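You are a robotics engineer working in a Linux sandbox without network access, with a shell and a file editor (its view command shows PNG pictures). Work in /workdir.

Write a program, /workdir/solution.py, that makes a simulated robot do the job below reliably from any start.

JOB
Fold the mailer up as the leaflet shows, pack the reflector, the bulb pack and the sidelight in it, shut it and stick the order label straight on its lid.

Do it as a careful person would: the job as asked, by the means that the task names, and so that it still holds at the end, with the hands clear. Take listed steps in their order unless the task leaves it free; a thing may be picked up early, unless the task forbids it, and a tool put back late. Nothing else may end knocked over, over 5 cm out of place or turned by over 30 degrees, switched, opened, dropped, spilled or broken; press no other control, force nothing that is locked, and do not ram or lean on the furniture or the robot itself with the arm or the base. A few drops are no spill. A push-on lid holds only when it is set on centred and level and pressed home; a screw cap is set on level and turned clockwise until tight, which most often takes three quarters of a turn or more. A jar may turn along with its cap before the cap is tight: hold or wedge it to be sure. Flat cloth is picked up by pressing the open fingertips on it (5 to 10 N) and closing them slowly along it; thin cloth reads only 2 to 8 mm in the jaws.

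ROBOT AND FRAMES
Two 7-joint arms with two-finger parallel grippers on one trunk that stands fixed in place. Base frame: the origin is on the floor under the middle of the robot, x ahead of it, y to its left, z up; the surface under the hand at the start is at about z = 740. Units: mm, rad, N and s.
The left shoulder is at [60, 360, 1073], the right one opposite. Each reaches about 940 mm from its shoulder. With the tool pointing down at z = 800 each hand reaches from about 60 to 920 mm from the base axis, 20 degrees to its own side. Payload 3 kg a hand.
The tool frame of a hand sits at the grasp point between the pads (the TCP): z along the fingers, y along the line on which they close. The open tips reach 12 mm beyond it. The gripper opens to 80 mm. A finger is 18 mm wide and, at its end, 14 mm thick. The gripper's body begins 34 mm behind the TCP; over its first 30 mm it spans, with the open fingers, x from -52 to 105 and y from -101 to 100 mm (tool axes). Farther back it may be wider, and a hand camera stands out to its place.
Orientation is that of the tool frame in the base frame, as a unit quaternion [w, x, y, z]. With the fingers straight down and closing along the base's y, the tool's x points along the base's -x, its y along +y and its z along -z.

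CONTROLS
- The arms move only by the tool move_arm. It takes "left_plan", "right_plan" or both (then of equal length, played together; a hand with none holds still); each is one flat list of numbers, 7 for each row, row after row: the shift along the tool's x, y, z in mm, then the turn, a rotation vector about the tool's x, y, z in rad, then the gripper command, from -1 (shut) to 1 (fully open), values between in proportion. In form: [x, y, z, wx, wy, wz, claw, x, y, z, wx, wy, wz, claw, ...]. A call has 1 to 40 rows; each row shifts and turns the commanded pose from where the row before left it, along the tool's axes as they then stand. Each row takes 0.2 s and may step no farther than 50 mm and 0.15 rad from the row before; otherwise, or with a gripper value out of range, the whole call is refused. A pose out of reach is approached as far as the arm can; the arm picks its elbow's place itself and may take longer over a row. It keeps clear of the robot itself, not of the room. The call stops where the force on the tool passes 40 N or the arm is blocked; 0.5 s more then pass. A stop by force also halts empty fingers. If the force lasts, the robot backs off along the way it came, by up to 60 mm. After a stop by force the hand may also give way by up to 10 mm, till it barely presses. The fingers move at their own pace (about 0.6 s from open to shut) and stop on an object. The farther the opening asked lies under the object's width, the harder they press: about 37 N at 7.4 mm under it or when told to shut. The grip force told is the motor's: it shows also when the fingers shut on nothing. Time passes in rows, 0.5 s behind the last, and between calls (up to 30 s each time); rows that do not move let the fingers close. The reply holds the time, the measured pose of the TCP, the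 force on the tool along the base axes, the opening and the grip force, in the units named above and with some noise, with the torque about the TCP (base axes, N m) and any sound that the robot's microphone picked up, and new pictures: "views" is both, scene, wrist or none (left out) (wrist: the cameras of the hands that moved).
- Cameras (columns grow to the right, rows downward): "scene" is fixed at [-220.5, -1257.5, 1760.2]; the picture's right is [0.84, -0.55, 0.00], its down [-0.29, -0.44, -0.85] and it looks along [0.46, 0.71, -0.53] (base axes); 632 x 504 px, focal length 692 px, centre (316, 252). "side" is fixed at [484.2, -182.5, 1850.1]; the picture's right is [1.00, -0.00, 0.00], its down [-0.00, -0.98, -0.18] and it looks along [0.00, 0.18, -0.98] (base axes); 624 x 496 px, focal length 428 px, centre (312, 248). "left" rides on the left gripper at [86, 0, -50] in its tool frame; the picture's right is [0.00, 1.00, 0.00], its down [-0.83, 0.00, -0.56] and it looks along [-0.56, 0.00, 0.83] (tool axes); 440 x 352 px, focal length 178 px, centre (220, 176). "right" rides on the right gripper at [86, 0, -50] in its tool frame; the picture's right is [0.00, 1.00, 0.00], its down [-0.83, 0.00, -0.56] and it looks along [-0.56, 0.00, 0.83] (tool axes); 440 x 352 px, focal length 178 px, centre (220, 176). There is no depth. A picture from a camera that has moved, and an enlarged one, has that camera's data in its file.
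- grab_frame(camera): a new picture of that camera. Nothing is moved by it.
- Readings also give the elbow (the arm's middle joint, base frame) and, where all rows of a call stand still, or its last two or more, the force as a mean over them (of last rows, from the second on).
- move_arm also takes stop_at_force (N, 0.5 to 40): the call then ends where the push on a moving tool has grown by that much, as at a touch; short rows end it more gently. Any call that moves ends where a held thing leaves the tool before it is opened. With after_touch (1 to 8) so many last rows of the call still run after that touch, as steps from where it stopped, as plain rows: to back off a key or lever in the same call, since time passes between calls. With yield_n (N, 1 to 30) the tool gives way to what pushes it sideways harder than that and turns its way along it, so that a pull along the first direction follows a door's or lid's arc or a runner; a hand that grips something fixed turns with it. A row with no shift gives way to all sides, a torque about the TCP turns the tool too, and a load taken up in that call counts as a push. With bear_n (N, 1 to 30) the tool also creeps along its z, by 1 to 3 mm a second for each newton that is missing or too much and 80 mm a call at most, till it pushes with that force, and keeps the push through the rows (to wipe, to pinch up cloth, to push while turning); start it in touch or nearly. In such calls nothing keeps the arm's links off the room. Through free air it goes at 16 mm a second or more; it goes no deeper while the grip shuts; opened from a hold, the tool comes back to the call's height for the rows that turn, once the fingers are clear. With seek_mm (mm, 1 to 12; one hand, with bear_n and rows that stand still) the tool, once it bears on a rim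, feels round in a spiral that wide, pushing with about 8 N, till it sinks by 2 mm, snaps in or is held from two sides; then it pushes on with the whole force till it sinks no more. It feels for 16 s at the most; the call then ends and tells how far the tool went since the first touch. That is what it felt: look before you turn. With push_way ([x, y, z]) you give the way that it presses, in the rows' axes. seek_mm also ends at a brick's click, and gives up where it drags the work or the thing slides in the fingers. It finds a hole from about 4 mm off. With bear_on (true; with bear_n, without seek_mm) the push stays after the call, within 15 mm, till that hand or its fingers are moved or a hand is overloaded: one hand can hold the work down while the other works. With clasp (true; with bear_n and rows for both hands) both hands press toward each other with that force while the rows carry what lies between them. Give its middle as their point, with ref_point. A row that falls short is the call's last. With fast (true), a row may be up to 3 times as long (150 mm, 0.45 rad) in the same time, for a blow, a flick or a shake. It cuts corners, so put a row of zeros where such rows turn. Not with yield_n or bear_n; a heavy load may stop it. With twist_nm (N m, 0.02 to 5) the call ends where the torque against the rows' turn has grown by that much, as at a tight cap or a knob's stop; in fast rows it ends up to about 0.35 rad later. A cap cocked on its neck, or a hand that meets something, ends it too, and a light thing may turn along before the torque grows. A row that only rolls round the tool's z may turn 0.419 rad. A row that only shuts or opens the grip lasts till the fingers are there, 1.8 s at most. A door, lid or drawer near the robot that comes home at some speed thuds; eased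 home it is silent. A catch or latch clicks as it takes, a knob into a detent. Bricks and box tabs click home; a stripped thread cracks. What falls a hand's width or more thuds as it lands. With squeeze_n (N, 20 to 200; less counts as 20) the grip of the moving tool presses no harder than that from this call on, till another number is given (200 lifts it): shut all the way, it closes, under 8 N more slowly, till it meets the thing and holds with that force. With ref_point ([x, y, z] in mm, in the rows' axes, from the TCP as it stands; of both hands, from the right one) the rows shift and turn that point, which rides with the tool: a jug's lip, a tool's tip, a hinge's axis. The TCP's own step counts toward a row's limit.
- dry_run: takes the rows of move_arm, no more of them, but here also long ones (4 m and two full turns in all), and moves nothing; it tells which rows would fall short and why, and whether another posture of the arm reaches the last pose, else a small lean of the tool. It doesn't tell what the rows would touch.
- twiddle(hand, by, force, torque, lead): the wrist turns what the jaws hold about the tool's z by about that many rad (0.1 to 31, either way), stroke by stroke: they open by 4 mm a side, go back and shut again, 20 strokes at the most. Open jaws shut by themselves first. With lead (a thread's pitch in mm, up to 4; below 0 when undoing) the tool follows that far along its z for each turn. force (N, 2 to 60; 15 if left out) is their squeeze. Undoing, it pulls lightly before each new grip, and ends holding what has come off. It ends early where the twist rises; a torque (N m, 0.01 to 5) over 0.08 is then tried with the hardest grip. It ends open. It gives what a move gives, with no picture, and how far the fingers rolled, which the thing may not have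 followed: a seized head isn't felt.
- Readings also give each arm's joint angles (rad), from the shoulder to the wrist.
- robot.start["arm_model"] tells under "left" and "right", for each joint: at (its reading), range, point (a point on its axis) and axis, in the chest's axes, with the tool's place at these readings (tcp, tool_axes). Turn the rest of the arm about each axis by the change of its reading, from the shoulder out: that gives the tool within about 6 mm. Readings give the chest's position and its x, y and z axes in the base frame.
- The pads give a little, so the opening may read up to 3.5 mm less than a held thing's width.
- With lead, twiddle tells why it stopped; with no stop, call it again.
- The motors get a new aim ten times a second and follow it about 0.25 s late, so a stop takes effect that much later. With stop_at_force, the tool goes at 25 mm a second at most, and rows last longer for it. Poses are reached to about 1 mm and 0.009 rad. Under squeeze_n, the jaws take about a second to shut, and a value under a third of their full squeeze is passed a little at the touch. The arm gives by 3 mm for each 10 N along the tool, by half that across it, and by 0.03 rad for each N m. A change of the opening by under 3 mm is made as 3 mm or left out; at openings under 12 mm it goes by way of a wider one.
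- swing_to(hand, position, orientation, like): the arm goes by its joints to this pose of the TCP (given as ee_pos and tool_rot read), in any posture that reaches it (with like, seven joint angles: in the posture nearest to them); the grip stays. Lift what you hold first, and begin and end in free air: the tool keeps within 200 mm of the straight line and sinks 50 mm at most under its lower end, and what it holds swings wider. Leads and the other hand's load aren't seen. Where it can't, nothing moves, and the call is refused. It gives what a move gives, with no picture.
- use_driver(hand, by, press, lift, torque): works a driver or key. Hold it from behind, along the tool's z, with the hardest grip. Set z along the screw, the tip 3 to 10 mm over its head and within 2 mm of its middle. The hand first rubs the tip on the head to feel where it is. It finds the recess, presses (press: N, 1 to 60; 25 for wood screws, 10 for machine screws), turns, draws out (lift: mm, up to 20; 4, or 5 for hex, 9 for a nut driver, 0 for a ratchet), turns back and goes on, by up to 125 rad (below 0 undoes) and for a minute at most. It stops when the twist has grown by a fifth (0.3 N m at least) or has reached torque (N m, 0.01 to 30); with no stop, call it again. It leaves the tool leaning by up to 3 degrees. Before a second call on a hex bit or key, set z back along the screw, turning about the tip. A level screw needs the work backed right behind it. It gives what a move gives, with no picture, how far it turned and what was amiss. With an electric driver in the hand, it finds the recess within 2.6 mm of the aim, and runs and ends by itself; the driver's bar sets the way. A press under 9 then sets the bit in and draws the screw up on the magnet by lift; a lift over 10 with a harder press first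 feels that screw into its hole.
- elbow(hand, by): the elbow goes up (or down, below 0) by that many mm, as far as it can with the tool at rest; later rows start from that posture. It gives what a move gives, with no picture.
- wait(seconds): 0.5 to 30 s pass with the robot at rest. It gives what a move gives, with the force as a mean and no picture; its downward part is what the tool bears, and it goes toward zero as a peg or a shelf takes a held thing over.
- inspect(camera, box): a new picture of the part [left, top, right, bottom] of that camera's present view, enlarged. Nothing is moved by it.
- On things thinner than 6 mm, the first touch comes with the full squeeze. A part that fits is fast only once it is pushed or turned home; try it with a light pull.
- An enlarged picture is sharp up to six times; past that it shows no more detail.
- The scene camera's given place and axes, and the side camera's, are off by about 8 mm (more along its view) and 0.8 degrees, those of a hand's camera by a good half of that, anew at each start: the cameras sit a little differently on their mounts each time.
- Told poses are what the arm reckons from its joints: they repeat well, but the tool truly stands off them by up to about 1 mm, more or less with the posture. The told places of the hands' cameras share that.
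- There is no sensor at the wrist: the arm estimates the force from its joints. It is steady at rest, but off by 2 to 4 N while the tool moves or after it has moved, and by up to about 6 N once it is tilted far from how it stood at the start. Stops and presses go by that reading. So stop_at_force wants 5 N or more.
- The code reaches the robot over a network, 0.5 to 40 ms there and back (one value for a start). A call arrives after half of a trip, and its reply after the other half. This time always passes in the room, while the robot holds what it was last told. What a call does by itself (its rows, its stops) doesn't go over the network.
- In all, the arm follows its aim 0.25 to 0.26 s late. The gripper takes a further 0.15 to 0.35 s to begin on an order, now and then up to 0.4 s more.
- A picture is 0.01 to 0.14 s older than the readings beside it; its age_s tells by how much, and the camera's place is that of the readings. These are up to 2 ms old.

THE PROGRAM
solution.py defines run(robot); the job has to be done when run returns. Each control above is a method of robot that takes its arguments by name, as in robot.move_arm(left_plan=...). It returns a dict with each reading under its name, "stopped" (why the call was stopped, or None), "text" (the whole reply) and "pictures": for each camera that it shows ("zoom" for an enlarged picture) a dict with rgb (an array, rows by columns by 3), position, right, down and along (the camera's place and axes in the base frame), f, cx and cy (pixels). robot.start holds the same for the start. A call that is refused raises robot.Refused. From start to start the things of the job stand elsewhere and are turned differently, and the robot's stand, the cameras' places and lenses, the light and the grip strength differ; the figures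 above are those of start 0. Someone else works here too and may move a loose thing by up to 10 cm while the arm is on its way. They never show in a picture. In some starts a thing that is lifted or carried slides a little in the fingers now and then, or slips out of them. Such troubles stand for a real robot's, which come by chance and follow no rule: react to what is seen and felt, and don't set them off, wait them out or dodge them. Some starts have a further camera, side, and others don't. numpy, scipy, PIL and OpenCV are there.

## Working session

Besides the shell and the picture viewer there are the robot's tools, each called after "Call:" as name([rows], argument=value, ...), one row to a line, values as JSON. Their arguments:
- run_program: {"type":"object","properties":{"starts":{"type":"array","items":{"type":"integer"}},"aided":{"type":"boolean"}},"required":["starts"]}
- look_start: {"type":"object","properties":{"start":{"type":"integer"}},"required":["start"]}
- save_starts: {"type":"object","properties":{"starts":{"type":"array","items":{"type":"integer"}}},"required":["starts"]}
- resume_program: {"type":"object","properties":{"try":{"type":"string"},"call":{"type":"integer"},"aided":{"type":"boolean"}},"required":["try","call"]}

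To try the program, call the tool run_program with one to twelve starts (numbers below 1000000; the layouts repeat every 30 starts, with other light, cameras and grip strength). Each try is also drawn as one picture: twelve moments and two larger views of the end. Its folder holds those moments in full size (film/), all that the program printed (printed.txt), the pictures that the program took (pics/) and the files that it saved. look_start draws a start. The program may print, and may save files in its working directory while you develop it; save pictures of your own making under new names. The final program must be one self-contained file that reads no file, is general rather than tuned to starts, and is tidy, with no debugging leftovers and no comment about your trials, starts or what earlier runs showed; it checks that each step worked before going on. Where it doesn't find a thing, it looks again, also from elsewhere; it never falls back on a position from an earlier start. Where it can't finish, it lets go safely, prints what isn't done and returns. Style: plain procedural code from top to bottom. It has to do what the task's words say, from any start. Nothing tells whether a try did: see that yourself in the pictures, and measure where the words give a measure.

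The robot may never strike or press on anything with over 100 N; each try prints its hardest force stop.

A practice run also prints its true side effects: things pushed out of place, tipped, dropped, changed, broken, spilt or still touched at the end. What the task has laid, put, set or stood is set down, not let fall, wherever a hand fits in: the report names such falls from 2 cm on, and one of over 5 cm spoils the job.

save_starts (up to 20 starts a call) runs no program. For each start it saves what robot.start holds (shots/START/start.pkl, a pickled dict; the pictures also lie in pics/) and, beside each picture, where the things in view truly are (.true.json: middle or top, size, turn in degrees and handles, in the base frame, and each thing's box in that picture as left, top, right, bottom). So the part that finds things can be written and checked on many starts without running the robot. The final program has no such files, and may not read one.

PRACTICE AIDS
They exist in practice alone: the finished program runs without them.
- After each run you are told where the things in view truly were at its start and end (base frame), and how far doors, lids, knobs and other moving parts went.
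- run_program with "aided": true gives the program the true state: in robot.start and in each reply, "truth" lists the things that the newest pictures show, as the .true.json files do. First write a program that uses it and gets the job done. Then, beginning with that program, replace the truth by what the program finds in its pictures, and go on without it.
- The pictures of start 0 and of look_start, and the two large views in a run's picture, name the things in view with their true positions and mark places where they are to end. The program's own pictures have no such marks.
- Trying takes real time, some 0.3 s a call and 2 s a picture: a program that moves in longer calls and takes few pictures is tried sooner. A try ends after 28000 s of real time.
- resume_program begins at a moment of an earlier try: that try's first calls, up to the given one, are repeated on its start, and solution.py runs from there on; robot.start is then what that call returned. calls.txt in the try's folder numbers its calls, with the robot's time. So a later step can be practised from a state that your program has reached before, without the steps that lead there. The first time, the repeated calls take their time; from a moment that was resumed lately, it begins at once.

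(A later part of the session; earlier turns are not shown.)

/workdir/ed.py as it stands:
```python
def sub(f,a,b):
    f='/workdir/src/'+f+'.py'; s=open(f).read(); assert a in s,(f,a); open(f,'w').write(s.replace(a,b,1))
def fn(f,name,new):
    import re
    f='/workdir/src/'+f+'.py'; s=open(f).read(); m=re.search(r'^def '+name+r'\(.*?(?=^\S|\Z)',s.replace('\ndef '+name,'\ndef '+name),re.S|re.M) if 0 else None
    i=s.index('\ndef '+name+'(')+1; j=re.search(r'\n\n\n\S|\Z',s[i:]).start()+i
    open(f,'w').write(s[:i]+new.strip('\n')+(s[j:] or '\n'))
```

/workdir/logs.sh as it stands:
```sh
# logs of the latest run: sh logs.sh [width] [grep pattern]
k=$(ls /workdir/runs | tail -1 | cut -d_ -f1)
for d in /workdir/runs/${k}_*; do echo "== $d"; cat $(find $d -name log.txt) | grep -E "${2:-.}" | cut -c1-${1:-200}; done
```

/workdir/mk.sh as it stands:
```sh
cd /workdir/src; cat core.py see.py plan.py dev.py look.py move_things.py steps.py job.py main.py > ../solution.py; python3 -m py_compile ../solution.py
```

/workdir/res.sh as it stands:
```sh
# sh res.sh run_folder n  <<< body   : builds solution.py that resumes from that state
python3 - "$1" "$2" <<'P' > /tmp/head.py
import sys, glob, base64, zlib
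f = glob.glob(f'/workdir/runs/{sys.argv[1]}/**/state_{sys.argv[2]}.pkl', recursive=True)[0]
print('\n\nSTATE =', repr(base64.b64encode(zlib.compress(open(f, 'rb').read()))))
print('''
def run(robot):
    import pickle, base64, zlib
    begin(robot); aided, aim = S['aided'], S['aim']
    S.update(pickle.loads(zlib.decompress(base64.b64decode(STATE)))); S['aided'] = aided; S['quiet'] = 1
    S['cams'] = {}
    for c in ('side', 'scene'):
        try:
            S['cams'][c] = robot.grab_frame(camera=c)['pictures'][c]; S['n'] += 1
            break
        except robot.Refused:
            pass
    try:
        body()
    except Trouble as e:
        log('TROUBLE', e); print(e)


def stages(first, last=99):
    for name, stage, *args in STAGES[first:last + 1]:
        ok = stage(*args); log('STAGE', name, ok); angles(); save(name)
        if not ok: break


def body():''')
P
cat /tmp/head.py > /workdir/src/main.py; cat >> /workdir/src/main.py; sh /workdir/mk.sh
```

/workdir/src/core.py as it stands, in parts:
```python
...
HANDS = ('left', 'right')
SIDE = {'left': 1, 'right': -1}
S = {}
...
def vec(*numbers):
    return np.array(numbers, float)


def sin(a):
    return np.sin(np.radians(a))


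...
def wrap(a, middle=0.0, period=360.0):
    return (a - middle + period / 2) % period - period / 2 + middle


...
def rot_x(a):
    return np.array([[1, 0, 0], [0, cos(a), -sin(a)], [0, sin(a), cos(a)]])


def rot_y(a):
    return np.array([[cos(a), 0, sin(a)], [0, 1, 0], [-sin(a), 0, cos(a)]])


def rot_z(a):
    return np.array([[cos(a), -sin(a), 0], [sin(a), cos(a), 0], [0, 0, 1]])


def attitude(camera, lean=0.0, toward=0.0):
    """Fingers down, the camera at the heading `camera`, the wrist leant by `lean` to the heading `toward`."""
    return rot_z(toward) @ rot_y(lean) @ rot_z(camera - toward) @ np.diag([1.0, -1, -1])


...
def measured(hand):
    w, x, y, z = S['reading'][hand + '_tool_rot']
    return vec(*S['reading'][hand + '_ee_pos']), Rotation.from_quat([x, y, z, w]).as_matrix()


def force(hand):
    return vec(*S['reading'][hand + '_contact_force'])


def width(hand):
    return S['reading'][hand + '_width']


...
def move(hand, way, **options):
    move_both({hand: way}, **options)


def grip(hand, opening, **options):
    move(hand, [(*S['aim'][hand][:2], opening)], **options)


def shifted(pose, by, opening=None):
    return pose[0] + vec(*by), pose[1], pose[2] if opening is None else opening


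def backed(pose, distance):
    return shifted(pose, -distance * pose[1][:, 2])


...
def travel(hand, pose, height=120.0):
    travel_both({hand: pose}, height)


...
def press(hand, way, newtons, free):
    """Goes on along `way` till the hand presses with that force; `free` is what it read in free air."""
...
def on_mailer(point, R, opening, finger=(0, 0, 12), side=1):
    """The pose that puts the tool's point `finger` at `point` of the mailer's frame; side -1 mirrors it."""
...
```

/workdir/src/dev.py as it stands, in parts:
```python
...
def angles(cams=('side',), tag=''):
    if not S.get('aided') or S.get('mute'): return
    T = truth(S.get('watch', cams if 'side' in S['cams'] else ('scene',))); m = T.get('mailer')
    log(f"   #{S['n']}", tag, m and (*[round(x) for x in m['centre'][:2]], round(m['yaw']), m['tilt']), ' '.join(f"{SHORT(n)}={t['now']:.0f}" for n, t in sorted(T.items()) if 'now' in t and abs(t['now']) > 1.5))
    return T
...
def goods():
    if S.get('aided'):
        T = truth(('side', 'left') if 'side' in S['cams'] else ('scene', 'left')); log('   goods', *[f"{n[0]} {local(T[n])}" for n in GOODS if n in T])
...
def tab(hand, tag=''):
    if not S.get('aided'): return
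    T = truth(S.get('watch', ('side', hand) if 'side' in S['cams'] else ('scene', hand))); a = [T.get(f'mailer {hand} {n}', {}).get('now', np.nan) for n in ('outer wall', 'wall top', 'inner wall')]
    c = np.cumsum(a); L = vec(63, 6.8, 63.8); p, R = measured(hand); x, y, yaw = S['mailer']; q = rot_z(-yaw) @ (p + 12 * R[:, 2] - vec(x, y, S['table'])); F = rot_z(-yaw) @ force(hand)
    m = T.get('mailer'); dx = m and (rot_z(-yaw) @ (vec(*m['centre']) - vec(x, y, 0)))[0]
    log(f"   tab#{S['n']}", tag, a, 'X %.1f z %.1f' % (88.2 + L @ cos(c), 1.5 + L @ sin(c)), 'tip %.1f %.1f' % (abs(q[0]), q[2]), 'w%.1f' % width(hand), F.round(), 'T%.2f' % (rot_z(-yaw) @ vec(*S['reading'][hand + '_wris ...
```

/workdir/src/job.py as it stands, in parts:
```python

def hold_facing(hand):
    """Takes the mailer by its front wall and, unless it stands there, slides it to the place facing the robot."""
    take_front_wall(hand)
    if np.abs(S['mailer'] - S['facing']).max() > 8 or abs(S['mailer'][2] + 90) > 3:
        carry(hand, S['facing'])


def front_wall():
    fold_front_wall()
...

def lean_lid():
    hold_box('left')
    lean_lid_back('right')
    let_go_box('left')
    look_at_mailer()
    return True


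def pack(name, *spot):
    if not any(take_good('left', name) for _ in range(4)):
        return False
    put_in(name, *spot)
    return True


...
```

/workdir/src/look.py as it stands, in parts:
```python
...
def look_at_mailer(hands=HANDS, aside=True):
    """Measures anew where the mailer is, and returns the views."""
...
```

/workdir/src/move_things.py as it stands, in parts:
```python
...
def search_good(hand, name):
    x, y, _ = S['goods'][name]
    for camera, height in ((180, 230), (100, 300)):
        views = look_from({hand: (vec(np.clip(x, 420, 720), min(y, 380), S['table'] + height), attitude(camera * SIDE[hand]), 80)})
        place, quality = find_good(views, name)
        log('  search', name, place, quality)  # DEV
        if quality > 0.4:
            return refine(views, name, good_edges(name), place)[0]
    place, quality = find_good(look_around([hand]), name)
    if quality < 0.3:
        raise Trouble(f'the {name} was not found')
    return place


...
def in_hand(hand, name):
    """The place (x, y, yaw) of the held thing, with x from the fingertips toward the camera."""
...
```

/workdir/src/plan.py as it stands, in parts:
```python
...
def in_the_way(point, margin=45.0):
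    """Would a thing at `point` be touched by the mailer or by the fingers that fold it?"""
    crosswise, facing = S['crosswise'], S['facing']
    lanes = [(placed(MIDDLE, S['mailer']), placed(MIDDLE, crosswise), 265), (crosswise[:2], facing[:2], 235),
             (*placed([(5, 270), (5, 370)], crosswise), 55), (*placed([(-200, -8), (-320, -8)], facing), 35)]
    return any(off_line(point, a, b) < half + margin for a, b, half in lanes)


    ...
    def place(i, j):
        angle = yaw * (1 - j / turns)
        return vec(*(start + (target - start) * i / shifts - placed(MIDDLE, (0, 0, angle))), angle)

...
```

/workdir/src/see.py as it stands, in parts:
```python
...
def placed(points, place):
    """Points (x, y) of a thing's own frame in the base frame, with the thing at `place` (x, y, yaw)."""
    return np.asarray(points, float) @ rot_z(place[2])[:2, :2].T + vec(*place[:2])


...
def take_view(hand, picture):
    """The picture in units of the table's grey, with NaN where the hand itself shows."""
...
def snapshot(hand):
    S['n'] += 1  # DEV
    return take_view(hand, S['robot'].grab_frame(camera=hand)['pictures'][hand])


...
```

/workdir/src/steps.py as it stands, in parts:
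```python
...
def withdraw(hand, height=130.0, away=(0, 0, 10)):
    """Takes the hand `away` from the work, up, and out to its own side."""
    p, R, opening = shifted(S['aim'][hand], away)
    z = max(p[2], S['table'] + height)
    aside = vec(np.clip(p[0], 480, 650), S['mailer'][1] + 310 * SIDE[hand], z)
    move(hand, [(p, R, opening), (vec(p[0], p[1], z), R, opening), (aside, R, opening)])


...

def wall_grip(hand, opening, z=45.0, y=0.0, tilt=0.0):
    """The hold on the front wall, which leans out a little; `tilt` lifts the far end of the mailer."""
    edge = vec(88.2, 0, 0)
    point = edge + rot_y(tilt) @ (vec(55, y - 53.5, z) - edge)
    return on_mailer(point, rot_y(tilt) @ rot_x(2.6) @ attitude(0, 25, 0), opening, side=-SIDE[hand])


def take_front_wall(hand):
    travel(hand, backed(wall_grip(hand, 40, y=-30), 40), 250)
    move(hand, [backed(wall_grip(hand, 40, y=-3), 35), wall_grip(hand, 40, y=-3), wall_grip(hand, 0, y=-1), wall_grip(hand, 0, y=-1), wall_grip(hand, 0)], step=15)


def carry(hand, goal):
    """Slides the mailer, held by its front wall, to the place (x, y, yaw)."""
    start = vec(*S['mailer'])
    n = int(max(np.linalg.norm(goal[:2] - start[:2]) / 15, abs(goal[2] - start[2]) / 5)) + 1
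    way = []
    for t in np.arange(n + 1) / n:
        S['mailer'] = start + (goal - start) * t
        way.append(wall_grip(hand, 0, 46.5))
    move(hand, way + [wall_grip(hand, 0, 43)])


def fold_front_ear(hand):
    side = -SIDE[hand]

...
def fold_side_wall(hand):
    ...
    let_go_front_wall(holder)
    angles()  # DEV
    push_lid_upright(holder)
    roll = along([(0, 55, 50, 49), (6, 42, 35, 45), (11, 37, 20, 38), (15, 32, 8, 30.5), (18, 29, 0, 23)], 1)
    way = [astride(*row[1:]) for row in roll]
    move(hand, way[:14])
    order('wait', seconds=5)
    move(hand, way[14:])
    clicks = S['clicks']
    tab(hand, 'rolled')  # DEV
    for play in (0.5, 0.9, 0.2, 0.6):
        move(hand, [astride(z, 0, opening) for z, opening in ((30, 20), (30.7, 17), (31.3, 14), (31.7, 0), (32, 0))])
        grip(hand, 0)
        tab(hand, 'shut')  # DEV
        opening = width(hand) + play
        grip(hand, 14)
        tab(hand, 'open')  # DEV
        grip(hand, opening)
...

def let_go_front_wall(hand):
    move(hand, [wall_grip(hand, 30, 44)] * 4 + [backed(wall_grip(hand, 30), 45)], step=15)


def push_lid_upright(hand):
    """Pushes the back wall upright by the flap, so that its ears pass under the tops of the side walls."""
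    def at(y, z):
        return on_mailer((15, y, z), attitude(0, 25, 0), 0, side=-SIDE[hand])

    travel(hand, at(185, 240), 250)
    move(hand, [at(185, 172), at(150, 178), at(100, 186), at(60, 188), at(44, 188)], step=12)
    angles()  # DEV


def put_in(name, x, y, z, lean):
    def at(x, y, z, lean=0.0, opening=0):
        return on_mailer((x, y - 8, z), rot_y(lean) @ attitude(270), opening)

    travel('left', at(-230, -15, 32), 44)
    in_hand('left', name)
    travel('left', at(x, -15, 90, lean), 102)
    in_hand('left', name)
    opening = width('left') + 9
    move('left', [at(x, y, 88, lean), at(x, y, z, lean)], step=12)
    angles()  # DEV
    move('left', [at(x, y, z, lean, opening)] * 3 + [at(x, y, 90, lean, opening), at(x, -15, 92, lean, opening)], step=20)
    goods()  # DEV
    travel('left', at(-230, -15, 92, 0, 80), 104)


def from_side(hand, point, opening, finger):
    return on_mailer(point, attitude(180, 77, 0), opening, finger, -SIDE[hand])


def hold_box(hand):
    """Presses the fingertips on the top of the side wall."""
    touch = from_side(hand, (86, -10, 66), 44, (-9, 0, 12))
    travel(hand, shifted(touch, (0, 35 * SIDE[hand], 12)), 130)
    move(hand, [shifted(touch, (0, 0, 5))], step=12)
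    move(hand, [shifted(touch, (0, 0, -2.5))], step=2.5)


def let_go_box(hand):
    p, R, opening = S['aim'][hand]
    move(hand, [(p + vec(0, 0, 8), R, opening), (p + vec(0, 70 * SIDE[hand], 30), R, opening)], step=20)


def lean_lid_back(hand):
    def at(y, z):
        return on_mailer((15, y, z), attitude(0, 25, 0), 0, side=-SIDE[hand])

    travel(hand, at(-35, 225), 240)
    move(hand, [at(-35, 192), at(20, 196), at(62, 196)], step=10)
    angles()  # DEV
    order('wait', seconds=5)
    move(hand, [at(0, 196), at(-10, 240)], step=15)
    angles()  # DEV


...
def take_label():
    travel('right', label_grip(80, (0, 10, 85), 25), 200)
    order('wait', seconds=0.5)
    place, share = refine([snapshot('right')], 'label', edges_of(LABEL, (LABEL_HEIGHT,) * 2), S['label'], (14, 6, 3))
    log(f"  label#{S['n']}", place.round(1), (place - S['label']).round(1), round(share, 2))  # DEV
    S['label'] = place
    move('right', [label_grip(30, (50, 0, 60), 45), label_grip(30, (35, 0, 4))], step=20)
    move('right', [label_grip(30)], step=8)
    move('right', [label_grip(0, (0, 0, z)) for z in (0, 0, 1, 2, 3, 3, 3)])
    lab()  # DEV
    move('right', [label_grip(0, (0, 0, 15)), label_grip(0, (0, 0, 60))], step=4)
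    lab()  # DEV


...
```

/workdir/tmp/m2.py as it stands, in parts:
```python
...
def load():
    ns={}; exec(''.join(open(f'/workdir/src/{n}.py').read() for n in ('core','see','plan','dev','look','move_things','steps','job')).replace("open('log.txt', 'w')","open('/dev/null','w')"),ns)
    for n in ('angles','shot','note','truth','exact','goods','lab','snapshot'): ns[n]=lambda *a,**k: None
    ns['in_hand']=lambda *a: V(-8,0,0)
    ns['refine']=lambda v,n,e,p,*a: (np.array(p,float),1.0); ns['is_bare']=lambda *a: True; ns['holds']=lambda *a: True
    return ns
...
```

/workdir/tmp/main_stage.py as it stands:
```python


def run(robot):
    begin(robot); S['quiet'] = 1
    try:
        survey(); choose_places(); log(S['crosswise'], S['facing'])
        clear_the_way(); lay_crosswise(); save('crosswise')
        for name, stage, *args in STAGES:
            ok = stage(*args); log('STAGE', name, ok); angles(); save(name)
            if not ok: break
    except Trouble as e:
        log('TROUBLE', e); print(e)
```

```bash
cd /workdir; sh res.sh 062_start5 187 <<'E'
    hand = 'left'
    S['aim'] = {h: (*measured(h), width(h)) for h in HANDS}
    S['aim']['right'] = (*measured('right'), 0)
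    S['watch'] = ('left',); S['quiet'] = 2
    def astride(z, lean, opening):
        x = 89.5 - min(0, sin(lean)) * 23
        return on_mailer((x, -8, z), rot_x(8) @ attitude(270, lean, 0), opening, (0, -opening / 2, 12), -SIDE[hand])
    move(hand, [astride(29, -3, 26), astride(29, -8, 27)])
    tab(hand, 'leant')
    move(hand, [astride(29, -8, w) for w in (23, 19, 16, 12.3, 12.3, 12.3)])
    tab(hand, 'closed')
    for lean in (-9, -10, -11, -12, -13):
        move(hand, [astride(29, lean, 12.3)])
        tab(hand, lean)
    move(hand, [astride(22.5, -13, 12.3)], step=2)
    tab(hand, 'pressed')
    for lean in (-11, -9, -7, -4, 0):
        move(hand, [astride(22.5 + (-13 - lean) * 0.2, lean, 12.3)], turn=0.009)
        tab(hand, lean)
    move(hand, [astride(18, 0, 12.3)], step=2)
    tab(hand, 'home')
E
```

```text
(no output)
```

Call:
resume_program(try="066_start5", call=208, aided=true)

```text
start 5: the program ran to its end; ended at 462 s after 29 calls; force stops 0; side effects: sp mailer flap is still touched; sp mailer left side is still touched; sp mailer left roll is still touched; picture: runs/071_start5/film.png
truly, at the start (base frame, mm): mailer middle [736.0, -32.0, 741.0], turned 77.0 degrees; reflector middle [559.0, 216.0, 748.0], turned -66.0 degrees; mailer inside top [732.0, -31.0, 743.0], turned 77.0 degrees; bulb pack middle [654.0, 229.0, 748.0], turned -29.0 degrees; sidelight middle [648.0, 339.0, 748.0], turned -18.0 degrees; order label middle [519.0, -300.0, 816.0], turned -99.0 degrees; label feeder middle [573.0, -308.0, 777.0], turned -99.0 degrees; mailer left back ear middle [632.0, -119.0, 741.0], turned to 0.0 degrees (shut 90.0, open 0.0); mailer left lid wing middle [553.0, -93.0, 741.0], turned to 0.0 degrees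 (shut 90.0, open 0.0); mailer left inner wall middle [694.0, -216.0, 741.0], turned to -0.0 degrees (shut 90.0, open 0.0); mailer left wall top middle [701.0, -183.0, 741.0], turned to -0.0 degrees (shut 90.0, open 0.0); mailer left outer wall middle [709.0, -149.0, 741.0], turned to -0.0 degrees (shut 90.0, open 0.0); mailer lid middle [576.0, 5.0, 741.0], turned to -0.0 degrees (shut 90.0, open 0.0); mailer back wall middle [655.0, -13.0, 741.0], turned to -0.0 degrees (shut 90.0, open 0.0); mailer left front ear middle [791.0, -155.0, 741.0], turned to -0.0 degrees (shut 90.0, open 0.0); mailer tuck flap middle [500.0, 22.0, 741.0], turned to -0.0 degrees (shut 90.0, open 0.0)
truly, at the end (base frame, mm): mailer middle [562.0, 147.0, 741.0], turned -92.0 degrees; reflector middle [613.0, 540.0, 748.0], turned 0.0 degrees; mailer inside top [566.0, 147.0, 743.0], turned -92.0 degrees; bulb pack middle [748.0, 510.0, 748.0], turned 0.0 degrees; sidelight middle [778.0, 405.0, 748.0], turned -1.0 degrees; order label middle [519.0, -300.0, 816.0], turned -99.0 degrees; mailer left inner wall middle [565.0, 228.0, 776.0], turned to 107.9 degrees (shut 90.0, open 0.0); mailer left outer wall middle [565.0, 235.0, 773.0], turned to 89.8 degrees (shut 90.0, open 0.0); mailer left front ear middle [533.0, 233.0, 773.0], turned to 89.5 degrees (shut 90.0, open 0.0); mailer tuck flap middle [591.0, 146.0, 928.0], turned to 24.5 degrees (shut 90.0, open 0.0); mailer left wall top middle [565.0, 232.0, 806.0], turned to 70.2 degrees (shut 90.0, open 0.0); mailer lid middle [608.0, 145.0, 854.0], turned to 3.3 degrees (shut 90.0, open 0.0); mailer front wall middle [508.0, 148.0, 773.0], turned to 85.1 degrees (shut 90.0, open 0.0); mailer left lid wing middle [612.0, 245.0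, 854.0], turned to -0.0 degrees (shut 90.0, open 0.0); mailer back wall middle [613.0, 145.0, 773.0], turned to 91.2 degrees (shut 90.0, open 0.0); mailer right lid wing middle [605.0, 45.0, 854.0], turned to 0.0 degrees (shut 90.0, open 0.0)
truly, parts that move: mailer left back ear turns from 90 (shut) to 0 (open) degrees: 0 at the start, 0 to 0 on the way, 0 at the end; mailer left lid wing turns from 90 (shut) to 0 (open) degrees: 0 at the start, 0 to 0 on the way, -0 at the end; mailer left inner wall turns from 90 (shut) to 0 (open) degrees: -0 at the start, -0 to 109.2 on the way, 107.9 at the end; mailer left wall top turns from 90 (shut) to 0 (open) degrees: -0 at the start, -0 to 98 on the way, 70.2 at the end; mailer left outer wall turns from 90 (shut) to 0 (open) degrees: -0 at the start, -0 to 90.4 on the way, 89.8 at the end; mailer lid turns from 90 (shut) to 0 (open) degrees: -0 at the start, -0 to 3.9 on the way, 3.3 at the end; mailer back wall turns from 90 (shut) to 0 (open) degrees: -0 at the start, -0 to 91.2 on the way, 91.2 at the end; mailer left front ear turns from 90 (shut) to 0 (open) degrees: -0 at the start, -0 to 90.1 on the way, 89.5 at the end
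```

```bash
cd /workdir; sh logs.sh 170 "tab|stop|TROU"
```

```text
== /workdir/runs/071_start5
   tab#190 leant [89.2, 97.8, 63.0] X 60.5 z 3.7 tip 78.5 26.1 w27.0 [-3.  0.  3.] T-0.41 g1 clicks 0 box 1
   tab#192 closed [90.4, 69.2, 106.3] X 76.8 z 3.2 tip 87.1 28.0 w14.4 [-3. -3.  5.] T-0.47 g9 clicks 0 box -2
   tab#194 -9 [90.4, 69.1, 106.5] X 76.9 z 3.2 tip 87.2 27.9 w14.8 [-3. -2.  3.] T-0.53 g9 clicks 0 box -2
   tab#196 -10 [90.4, 69.1, 106.7] X 77.2 z 3.2 tip 87.2 28.0 w14.8 [-2. -3.  3.] T-0.69 g10 clicks 0 box -2
   tab#198 -11 [90.4, 69.0, 106.9] X 77.3 z 3.2 tip 87.4 27.7 w15.2 [-3. -2.  4.] T-0.61 g10 clicks 0 box -2
   tab#200 -12 [90.4, 68.6, 107.7] X 77.7 z 3.2 tip 87.7 27.7 w15.2 [-3. -3.  4.] T-0.62 g10 clicks 0 box -2
   tab#202 -13 [90.4, 68.9, 109.1] X 79.6 z 3.1 tip 88.1 27.6 w14.4 [-3. -2.  3.] T-0.67 g9 clicks 0 box -2
   tab#204 pressed [90.4, 68.9, 109.2] X 79.7 z 3.1 tip 88.0 24.6 w14.4 [-4. -3. 13.] T-0.65 g8 clicks 0 box -2
   tab#206 -11 [90.3, 69.0, 109.2] X 79.8 z 3.1 tip 87.5 23.8 w14.1 [-5. -2. 12.] T-0.38 g8 clicks 0 box -2
   tab#208 -9 [90.1, 69.3, 108.9] X 79.8 z 3.1 tip 87.1 23.8 w13.7 [-4. -1. 12.] T-0.33 g4 clicks 0 box -1
   tab#210 -7 [89.9, 69.6, 108.6] X 79.8 z 3.1 tip 86.6 23.8 w13.3 [-4. -3. 12.] T-0.11 g4 clicks 0 box -1
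   tab#212 -4 [89.8, 70.0, 108.2] X 79.8 z 3.1 tip 85.6 23.8 w13.3 [-5. -5. 12.] T-0.18 g4 clicks 0 box -1
   tab#214 0 [89.9, 69.9, 108.1] X 79.6 z 3.1 tip 84.3 23.9 w13.3 [-6. -2. 12.] T-0.14 g4 clicks 0 box -1
   tab#216 home [89.8, 70.2, 107.9] X 79.7 z 3.1 tip 84.3 23.8 w13.3 [-4. -4. 16.] T-0.10 g3 clicks 0 box -1
```

```bash
cd /workdir; sh res.sh 062_start5 187 <<'E'
    hand = 'left'
    S['aim'] = {h: (*measured(h), width(h)) for h in HANDS}
    S['aim']['right'] = (*measured('right'), 0)
    S['watch'] = ('left',); S['quiet'] = 2
    def astride(z, lean, opening):
        return on_mailer((85, -8, z + 12), rot_x(8) @ attitude(270, lean, 0), opening, (0, 0, 0), -SIDE[hand])
    move(hand, [astride(29, -3, 26), astride(28, -8, 27)])
    move(hand, [astride(28, -8, 0)] * 3)
    tab(hand, 'closed')
    move(hand, [astride(28, 0, 0)], turn=0.04)
    tab(hand, 'upright')
    for _ in range(2):
        grip(hand, 15)
        tab(hand, 'open')
        grip(hand, 0)
        tab(hand, 'shut')
    for lean in (-4, -7, -10, -13, -16):
        move(hand, [astride(26.5, lean, 0)], turn=0.03)
        tab(hand, lean)
    grip(hand, 18)
    tab(hand, 'open')
    move(hand, [astride(26, 0, 15), astride(24, 0, 14), astride(21, 0, 14), astride(18, 0, 14)])
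    tab(hand, 'home')
E
```

```text
(no output)
```

Call:
resume_program(try="066_start5", call=208, aided=true)

```text
start 5: the program ran to its end; ended at 462 s after 28 calls; force stops 0; side effects: sp mailer flap is still touched; sp mailer left roll is still touched; picture: runs/072_start5/film.png
truly, at the start (base frame, mm): mailer middle [736.0, -32.0, 741.0], turned 77.0 degrees; reflector middle [559.0, 216.0, 748.0], turned -66.0 degrees; mailer inside top [732.0, -31.0, 743.0], turned 77.0 degrees; bulb pack middle [654.0, 229.0, 748.0], turned -29.0 degrees; sidelight middle [648.0, 339.0, 748.0], turned -18.0 degrees; order label middle [519.0, -300.0, 816.0], turned -99.0 degrees; label feeder middle [573.0, -308.0, 777.0], turned -99.0 degrees; mailer left back ear middle [632.0, -119.0, 741.0], turned to 0.0 degrees (shut 90.0, open 0.0); mailer left lid wing middle [553.0, -93.0, 741.0], turned to 0.0 degrees (shut 90.0, open 0.0); mailer left inner wall middle [694.0, -216.0, 741.0], turned to -0.0 degrees (shut 90.0, open 0.0); mailer left wall top middle [701.0, -183.0, 741.0], turned to -0.0 degrees (shut 90.0, open 0.0); mailer left outer wall middle [709.0, -149.0, 741.0], turned to -0.0 degrees (shut 90.0, open 0.0); mailer lid middle [576.0, 5.0, 741.0], turned to -0.0 degrees (shut 90.0, open 0.0); mailer back wall middle [655.0, -13.0, 741.0], turned to -0.0 degrees (shut 90.0, open 0.0); mailer left front ear middle [791.0, -155.0, 741.0], turned to -0.0 degrees (shut 90.0, open 0.0); mailer tuck flap middle [500.0, 22.0, 741.0], turned to -0.0 degrees (shut 90.0, open 0.0)
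truly, at the end (base frame, mm): mailer middle [565.0, 146.0, 741.0], turned -91.0 degrees; reflector middle [613.0, 540.0, 748.0], turned 0.0 degrees; mailer inside top [569.0, 146.0, 743.0], turned -91.0 degrees; bulb pack middle [748.0, 510.0, 748.0], turned 0.0 degrees; sidelight middle [778.0, 405.0, 748.0], turned -1.0 degrees; order label middle [519.0, -300.0, 816.0], turned -99.0 degrees; mailer left inner wall middle [566.0, 227.0, 774.0], turned to 89.8 degrees (shut 90.0, open 0.0); mailer left outer wall middle [566.0, 234.0, 773.0], turned to 89.6 degrees (shut 90.0, open 0.0); mailer left front ear middle [536.0, 231.0, 772.0], turned to 89.4 degrees (shut 90.0, open 0.0); mailer tuck flap middle [591.0, 145.0, 928.0], turned to 22.1 degrees (shut 90.0, open 0.0); mailer left wall top middle [566.0, 231.0, 805.0], turned to 89.5 degrees (shut 90.0, open 0.0); mailer lid middle [610.0, 145.0, 854.0], turned to 5.1 degrees (shut 90.0, open 0.0); mailer front wall middle [513.0, 146.0, 773.0], turned to 88.5 degrees (shut 90.0, open 0.0); mailer left lid wing middle [611.0, 245.0, 854.0], turned to -0.1 degrees (shut 90.0, open 0.0); mailer back wall middle [616.0, 145.0, 773.0], turned to 91.2 degrees (shut 90.0, open 0.0); mailer right lid wing middle [609.0, 45.0, 854.0], turned to 0.0 degrees (shut 90.0, open 0.0)
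truly, parts that move: mailer left back ear turns from 90 (shut) to 0 (open) degrees: 0 at the start, 0 to 0 on the way, 0 at the end; mailer left lid wing turns from 90 (shut) to 0 (open) degrees: 0 at the start, -0.1 to 0 on the way, -0.1 at the end; mailer left inner wall turns from 90 (shut) to 0 (open) degrees: -0 at the start, -0 to 111.9 on the way, 89.8 at the end; mailer left wall top turns from 90 (shut) to 0 (open) degrees: -0 at the start, -0 to 98 on the way, 89.5 at the end; mailer left outer wall turns from 90 (shut) to 0 (open) degrees: -0 at the start, -0 to 90.4 on the way, 89.6 at the end; mailer lid turns from 90 (shut) to 0 (open) degrees: -0 at the start, -0 to 5.1 on the way, 5.1 at the end; mailer back wall turns from 90 (shut) to 0 (open) degrees: -0 at the start, -0 to 91.3 on the way, 91.2 at the end; mailer left front ear turns from 90 (shut) to 0 (open) degrees: -0 at the start, -0 to 90 on the way, 89.4 at the end
```

```bash
cd /workdir; sh logs.sh 170 "tab|stop|TROU"
```

```text
== /workdir/runs/072_start5
   tab#191 closed [90.4, 70.6, 109.5] X 81.9 z 2.9 tip 86.1 28.6 w10.6 [-2. -2.  5.] T-0.54 g20 clicks 0 box 0
   tab#193 upright [90.0, 70.2, 109.9] X 81.9 z 3.0 tip 84.1 28.2 w9.1 [-3. -3.  5.] T-0.32 g16 clicks 0 box 1
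   tab#195 open [89.7, 69.9, 107.0] X 78.4 z 3.2 tip 84.7 27.3 w15.2 [-3. -1.  2.] T-0.33 g0 clicks 0 box 1
   tab#197 shut [90.1, 68.1, 111.9] X 81.9 z 3.2 tip 84.7 27.4 w9.1 [-3. -1.  2.] T-0.38 g23 clicks 0 box 0
   tab#199 open [89.4, 72.5, 100.6] X 74.1 z 3.4 tip 84.8 27.5 w14.4 [-3. -1.  2.] T-0.40 g4 clicks 0 box -2
   tab#201 shut [90.0, 69.4, 110.7] X 81.9 z 3.1 tip 84.6 27.5 w9.1 [-2. -2.  1.] T-0.30 g22 clicks 0 box 0
   tab#203 -4 [90.0, 69.9, 110.2] X 81.9 z 3.0 tip 85.0 27.3 w9.5 [-4. -3.  4.] T-0.83 g22 clicks 0 box 1
   tab#205 -7 [90.4, 70.1, 109.9] X 81.8 z 3.0 tip 85.8 27.2 w10.3 [-3. -4.  4.] T-0.73 g22 clicks 0 box 0
   tab#207 -10 [90.4, 74.9, 105.4] X 82.0 z 2.4 tip 86.4 26.8 w11.4 [-3. -2.  4.] T-0.81 g22 clicks 0 box 0
   tab#209 -13 [90.4, 79.3, 101.0] X 81.8 z 1.9 tip 87.0 26.6 w12.5 [-3. -2.  4.] T-0.99 g22 clicks 0 box 0
   tab#211 -16 [90.4, 80.1, 100.3] X 81.9 z 1.8 tip 87.3 27.3 w13.3 [-2. -3.  4.] T-0.84 g22 clicks 1 box 0
   tab#213 open [89.6, 80.0, 99.3] X 80.7 z 1.9 tip 88.0 26.7 w18.2 [-2. -2.  1.] T-0.21 g0 clicks 1 box 0
   tab#215 home [89.6, 89.5, 89.8] X 80.6 z 0.8 tip 83.5 21.7 w15.2 [-1. -4. 10.] T-0.06 g0 clicks 1 box 0
```

```bash
cd /workdir; python3 - <<'E'
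from ed import *
s=open('src/steps.py').read()
i=s.index("    clicks = S['clicks']\n    tab(hand, 'rolled')"); j=s.index("def let_go_front_wall")
s=s[:i]+'''    locked = any(lock_side_wall(hand) for _ in range(4))
    move(hand, [backed(S['aim'][hand], 70)[:2] + (22,)], step=15)
    move(holder, [shifted(S['aim'][holder], (20, 0, 70))])
    withdraw(holder, 260)
    withdraw(hand, 250, (0, 60 * SIDE[hand], 10))
    return locked


def lock_side_wall(hand):
    """Clamps the two layers and rocks the hand inward, which levers the tab into its slot; the palm presses it home."""
    def at(z, lean, opening):
        return on_mailer((85, -8, z), rot_x(8) @ attitude(270, lean, 0), opening, (0, 0, 0), -SIDE[hand])

    clicks = S['clicks']
    move(hand, [at(41, -3, 26), at(40, -8, 27)] + [at(40, -8, 0)] * 3)
    move(hand, [at(40, 0, 0)], turn=0.04)
    grip(hand, 15)
    grip(hand, 0)
    tab(hand, 'shut')  # DEV
    move(hand, [at(38.5, -17, 0)], turn=0.03)
    tab(hand, 'pried')  # DEV
    grip(hand, 18)
    move(hand, [at(38, 0, 15), at(36, 0, 14), at(33, 0, 14), at(29, 0, 14)])
    tab(hand, 'home')  # DEV
    return S['clicks'] > clicks or measured(hand)[0][2] < S['table'] + 34.4


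'''+s[j:]
open('src/steps.py','w').write(s)
fn('steps','wall_grip','''
def wall_grip(hand, opening, z=45.0, y=0.0, tilt=0.0, aside=25.0):
    """The hold on the front wall; the hand stands and leans `aside`, and `tilt` lifts the far end of the mailer."""
    edge = vec(88.2, 0, 0)
    point = edge + rot_y(tilt) @ (vec(30 + aside, y - 53.5, z) - edge)
    return on_mailer(point, rot_y(tilt) @ rot_x(2.6) @ attitude(0, aside, 0), opening, side=-SIDE[hand])
''')
fn('steps','take_front_wall','''
def take_front_wall(hand, aside=25.0):
    def at(opening, y):
        return wall_grip(hand, opening, y=y, aside=aside)

    travel(hand, backed(at(40, -30), 40), 250)
    move(hand, [backed(at(40, -3), 35), at(40, -3), at(0, -1), at(0, -1), at(0, 0)], step=15)


def let_go_front_wall(hand):
    pose = shifted(S['aim'][hand], (0, 0, 0), 30)
    move(hand, [pose] * 4 + [backed(pose, 45)], step=15)
''')
fn('steps','carry','''
def carry(hand, goal):
    """Slides the mailer by its front wall to the place (x, y, yaw)."""
    take_front_wall(hand, 0)
    start = vec(*S['mailer'])
    n = int(max(np.linalg.norm(goal[:2] - start[:2]) / 15, abs(goal[2] - start[2]) / 5)) + 1
    way = []
    for t in np.arange(n + 1) / n:
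        S['mailer'] = start + (goal - start) * t
        way.append(wall_grip(hand, 0, 46.5, aside=0))
    move(hand, way + [wall_grip(hand, 0, 44, aside=0)])
    let_go_front_wall(hand)
''')
s=open('src/steps.py').read()
i=s.rindex("def let_go_front_wall"); j=s.index("def push_lid_upright")
s=s[:i]+s[j:]
open('src/steps.py','w').write(s)
fn('steps','hold_box','''
def hold_box(hand):
    """Presses the fingertips on the top of the side wall."""
    touch = from_side(hand, (86, -10, 66), 44, (-9, 0, 12))
    travel(hand, shifted(touch, (0, 35 * SIDE[hand], 12)), 130)
    move(hand, [shifted(touch, (0, 0, 5))] * 2, step=12)
    free = force(hand)
    move(hand, [shifted(touch, (0, 0, -2.5))], step=2.5)
    press(hand, vec(0, 0, -1), 12, free)
''')
fn('steps','let_go_box','''
def let_go_box(hand):
    pose = S['aim'][hand]
    move(hand, [shifted(pose, (0, y * SIDE[hand], z)) for y, z in ((0, 5), (8, 10), (70, 30))], step=20)
''')
fn('steps','put_in','''
def put_in(name, x, y, z, lean):
    def at(x, y, z, lean=0.0, opening=0):
        return on_mailer((x, y - 8, z), rot_y(lean) @ attitude(270), opening)

    travel('left', at(-270, -15, 32), 44)
    in_hand('left', name)
    travel('left', at(x, -15, 90, lean), 102)
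    in_hand('left', name)
    opening = width('left') + 9
    move('left', [at(x, y, 88, lean), at(x, y, z, lean)], step=12, jolts=0)
    angles()  # DEV
    move('left', [at(x, y, z, lean, opening)] * 3 + [at(x, y, 90, lean, opening), at(x, -15, 92, lean, opening)], step=20)
    goods()  # DEV
    travel('left', at(-270, -15, 92, 0, 80), 104)
''')
fn('job','hold_facing','''
def hold_facing(hand):
    """Slides the mailer to the place facing the robot, unless it stands there, and takes it by its front wall."""
    if np.abs(S['mailer'] - S['facing']).max() > 15 or abs(S['mailer'][2] + 90) > 6:
        carry('left', S['facing'])
        look_at_mailer()
    take_front_wall(hand)
''')
fn('job','lean_lid','''
def lean_lid():
    hold_facing('left')
    lean_lid_back('right')
    let_go_front_wall('left')
    look_at_mailer()
    return True
''')
sub('job',"        return False\n    put_in","        return False\n    look_at_mailer(['right'])\n    put_in")
sub('plan',"(*placed([(-200, -8), (-320, -8)], facing), 35)]","(*placed([(-200, -8), (-320, -8)], facing), 35),\n             (*placed([(0, 0), (0, 150)], facing), 215)]")
sub('move_things',"((180, 230), (100, 300))","((180, 250), (100, 300))")
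sub('look',"round(share, 2))  # DEV\n        if share > 0.3","round(share, 2), true_error(place))  # DEV\n        if share > 0.3")
s=open('src/dev.py').read()
s+='''def true_error(place):
    if not S.get('aided'): return ''
    m = {t['name']: t for t in S.get('last_truth', [])}.get('mailer')
    return m and ('err', (rot_z(-place[2]) @ vec(*(place[:2] - m['centre'][:2]), 0))[:2].round(1), round(wrap(place[2] - m['yaw']), 1))
'''
open('src/dev.py','w').write(s)
sub('see',"    return take_view(hand, S['robot'].grab_frame(camera=hand)['pictures'][hand])","    reply = S['robot'].grab_frame(camera=hand)\n    S['last_truth'] = reply.get('truth', [])  # DEV\n    return take_view(hand, reply['pictures'][hand])")
E
cp tmp/main_stage.py src/main.py; sh mk.sh; cat tmp/m2.py | head -60
```

```text
# travel moves against the mailer's panels
import sys; sys.path.insert(0,'/workdir')
import mock, numpy as np, geo, inspect
from geo import V
def load():
    ns={}; exec(''.join(open(f'/workdir/src/{n}.py').read() for n in ('core','see','plan','dev','look','move_things','steps','job')).replace("open('log.txt', 'w')","open('/dev/null','w')"),ns)
    for n in ('angles','shot','note','truth','exact','goods','lab','snapshot'): ns[n]=lambda *a,**k: None
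    ns['in_hand']=lambda *a: V(-8,0,0)
    ns['refine']=lambda v,n,e,p,*a: (np.array(p,float),1.0); ns['is_bare']=lambda *a: True; ns['holds']=lambda *a: True
    return ns
mock.load=load
B=V(*map(float,sys.argv[1:3]),0); A=V(*map(float,sys.argv[3:5]),-90); Lb=V(*map(float,sys.argv[5:8]))
ns,m=mock.start(B,True); S=ns['S']; S.update(crosswise=B,facing=A,label=Lb,goods={g:V(480+90*i,A[1]+370,0) for i,g in enumerate(ns['GOODS'])})
C=[{},{}]
def upd(**k):
    for i in (0,1): C[i].update({n:(v[i] if isinstance(v,tuple) else v) for n,v in k.items()})
L=lambda a:'LR'[a[0]=='right']
after={'fold_front_wall':lambda a:upd(front=85),'lift_flap_edge':lambda a:upd(flap=25),'raise_back_wall':lambda a:upd(back=(62,88)),
 'fold_front_ear':lambda a:upd(**{'ef'+L(a):92}),'fold_back_ear':lambda a:upd(**{'eb'+L(a):80}),
 'fold_side_wall':lambda a:upd(back=90,lid=(-8,6),**{'o'+L(a):90,'t'+L(a):90,'i'+L(a):90,'eb'+L(a):90}),'lean_lid_back':lambda a:upd(lid=(-15,-5)),
 'fold_wing':lambda a:upd(**{'w'+L(a):92}),'shut_lid':lambda a:upd(lid=90,flap=90)}
cur=[]
for n,f in after.items():
    def w(*a,g=ns[n],f=f,n=n):
        cur.append((f,a)); r=g(*a); f(a); cur.pop(); return r
    ns[n]=w
mv=m.move_arm
def move_arm(**k):
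    names=[f.function for f in inspect.stack()]
    if 'withdraw' in names and cur: cur[-1][0](cur[-1][1])
    n0=len(m.trace); r=mv(**k)
    if set(names)&{'travel_both','look_from','withdraw','let_go_box','let_go_front_wall','get_clear'}:
        x,y,yaw=S['mailer']; Q=geo.Rz(-yaw); worst=(99,)
        for i,T in enumerate(m.trace[n0:]):
            for h in T:
                if h+'_plan' not in k: continue
                p,R,g=T[h]; p=Q@(p-V(x,y,740)); R=Q@R
                if np.linalg.norm(p[:2])>420 or p[2]>330: continue
                for A_ in C:
                    rep=[e for e in geo.report(A_,p,R,g,10) if e[1]!='table']
                    if rep: worst=min(worst,(*rep[0],h[0],f'row {i+1}/{len(m.trace)-n0}'))
        if worst[0]<8: print('   near',[n for n in names[1:8] if n not in('order','move_both','move','travel_both','w')][:3],worst)
    return r
m.move_arm=move_arm
for name,stage,*args in ns['STAGES']:
    print('--',name); stage(*args)
print(m.t)
```

```bash
cd /workdir; sed -i "s/'goods','lab','snapshot')/'goods','lab','snapshot','tab','true_error')/" tmp/m2.py; sed -i "s/    ns\['in_hand'\]/    ns['lock0']=ns['lock_side_wall']; ns['lock_side_wall']=lambda h: ns['lock0'](h) or True\n    ns['in_hand']/" tmp/m2.py; timeout 500 python3 tmp/m2.py 446 -57 490 30 354 -568 -75 2>&1 | cut -c1-170 | tail -50
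```

```text
-- the front wall
   near ['travel', 'press_down', 'fold_front_wall'] (7.4, 'base', 'tipp', 'l', 'row 18/18')
!!press            l n1 t8 table(4, 'black') hands 999 arms 375 wrist 20 joint(53, 4) err 0
!!press            l n1 t9 table(1, 'black') hands 999 arms 375 wrist 17 joint(53, 4) err 0
   near ['travel', 'fold_front_wall', 'front_wall'] (7.0, 'front', 'tipp', 'r', 'row 10/10')
   near ['withdraw', 'fold_front_wall', 'front_wall'] (-1.6, 'base', 'tipp', 'l', 'row 1/11')
-- the back wall
   near ['travel', 'press_down', 'lift_flap_edge'] (6.8, 'lid', 'tipp', 'r', 'row 23/23')
!!press            r n1 t53 table(4, 'black') hands 183 arms 249 wrist 20 joint(13, 5) err 0
!!press            r n1 t53 table(1, 'black') hands 185 arms 251 wrist 17 joint(13, 5) err 0
!!travel_both      r n23 t79 table(57, 'b1') hands 999 arms 301 wrist 63 joint(3, 4) err 0
!!raise_back_wall  l n40 t106 table(7, 'cam') hands 18 arms 107 wrist 60 joint(23, 4) err 0
   near ['withdraw', 'raise_back_wall', 'back_wall'] (-4.0, 'iL', 'tipm', 'r', 'row 1/13')
   near ['withdraw', 'back_wall', '<module>'] (-11.6, 'flap', 'black', 'l', 'row 1/11')
-- the right ears
   near ['let_go_front_wall', 'carry', 'hold_facing'] (-1.2, 'flap', 'b3', 'l', 'row 7/7')
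   near ['look_from', 'look_at_mailer', 'hold_facing'] (-6.3, 'flap', 'b2', 'l', 'row 1/19')
   near ['withdraw', 'fold_back_ear', 'ears'] (-5.3, 'ebR', 'tipm', 'r', 'row 1/10')
   near ['look_from', 'look_at_mailer', 'ears'] (6.1, 'flap', 'b2', 'l', 'row 1/21')
-- the left ears
   near ['withdraw', 'fold_back_ear', 'ears'] (-5.3, 'ebL', 'tipp', 'l', 'row 1/10')
   near ['look_from', 'look_at_mailer', 'ears'] (6.1, 'flap', 'b2', 'r', 'row 1/21')
-- the left side wall
   near ['let_go_front_wall', 'fold_side_wall', 'side_wall'] (7.7, 'efR', 'upm', 'r', 'row 1/7')
   near ['travel', 'push_lid_upright', 'fold_side_wall'] (6.1, 'flap', 'b2', 'r', 'row 1/11')
!!lock_side_wall   l n10 t322 table(39, 'b1') hands 3 arms 81 wrist 73 joint(32, 4) err 0
!!lock_side_wall   l n1 t323 table(39, 'b1') hands 3 arms 81 wrist 73 joint(38, 4) err 0
!!lock_side_wall   l n6 t325 table(49, 'b1') hands 17 arms 88 wrist 68 joint(32, 4) err 0
-- the right side wall
   near ['let_go_front_wall', 'fold_side_wall', 'side_wall'] (-1.2, 'lid', 'b3', 'l', 'row 1/7')
   near ['travel', 'push_lid_upright', 'fold_side_wall'] (2.7, 'flap', 'b1', 'l', 'row 1/11')
!!lock_side_wall   r n10 t385 table(39, 'b1') hands 4 arms 80 wrist 73 joint(38, 4) err 0
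!!lock_side_wall   r n1 t386 table(39, 'b1') hands 5 arms 80 wrist 73 joint(46, 4) err 0
!!lock_side_wall   r n6 t387 table(49, 'b1') hands 17 arms 88 wrist 68 joint(38, 4) err 0
-- opening the lid
   near ['let_go_front_wall', 'lean_lid', '<module>'] (5.0, 'iL', 'mid2p', 'l', 'row 1/7')
-- the reflector
-- the bulb pack
-- the sidelight
-- the left wing
   near ['let_go_box', 'wing', '<module>'] (-5.0, 'oR', 'tipp', 'r', 'row 1/6')
-- the right wing
   near ['let_go_box', 'wing', '<module>'] (-5.0, 'oL', 'tipp', 'l', 'row 1/6')
-- shutting
   near ['let_go_box', 'shut', '<module>'] (-5.0, 'oL', 'tipm', 'l', 'row 1/6')
-- the label
!!travel_both      l n7 t652 table(99, '') hands 19 arms 75 wrist 131 joint(28, 4) err 0
!!stick_label      l n6 t654 table(81, 'cam') hands 19 arms 70 wrist 109 joint(40, 4) err 0
676.5000000000005
```

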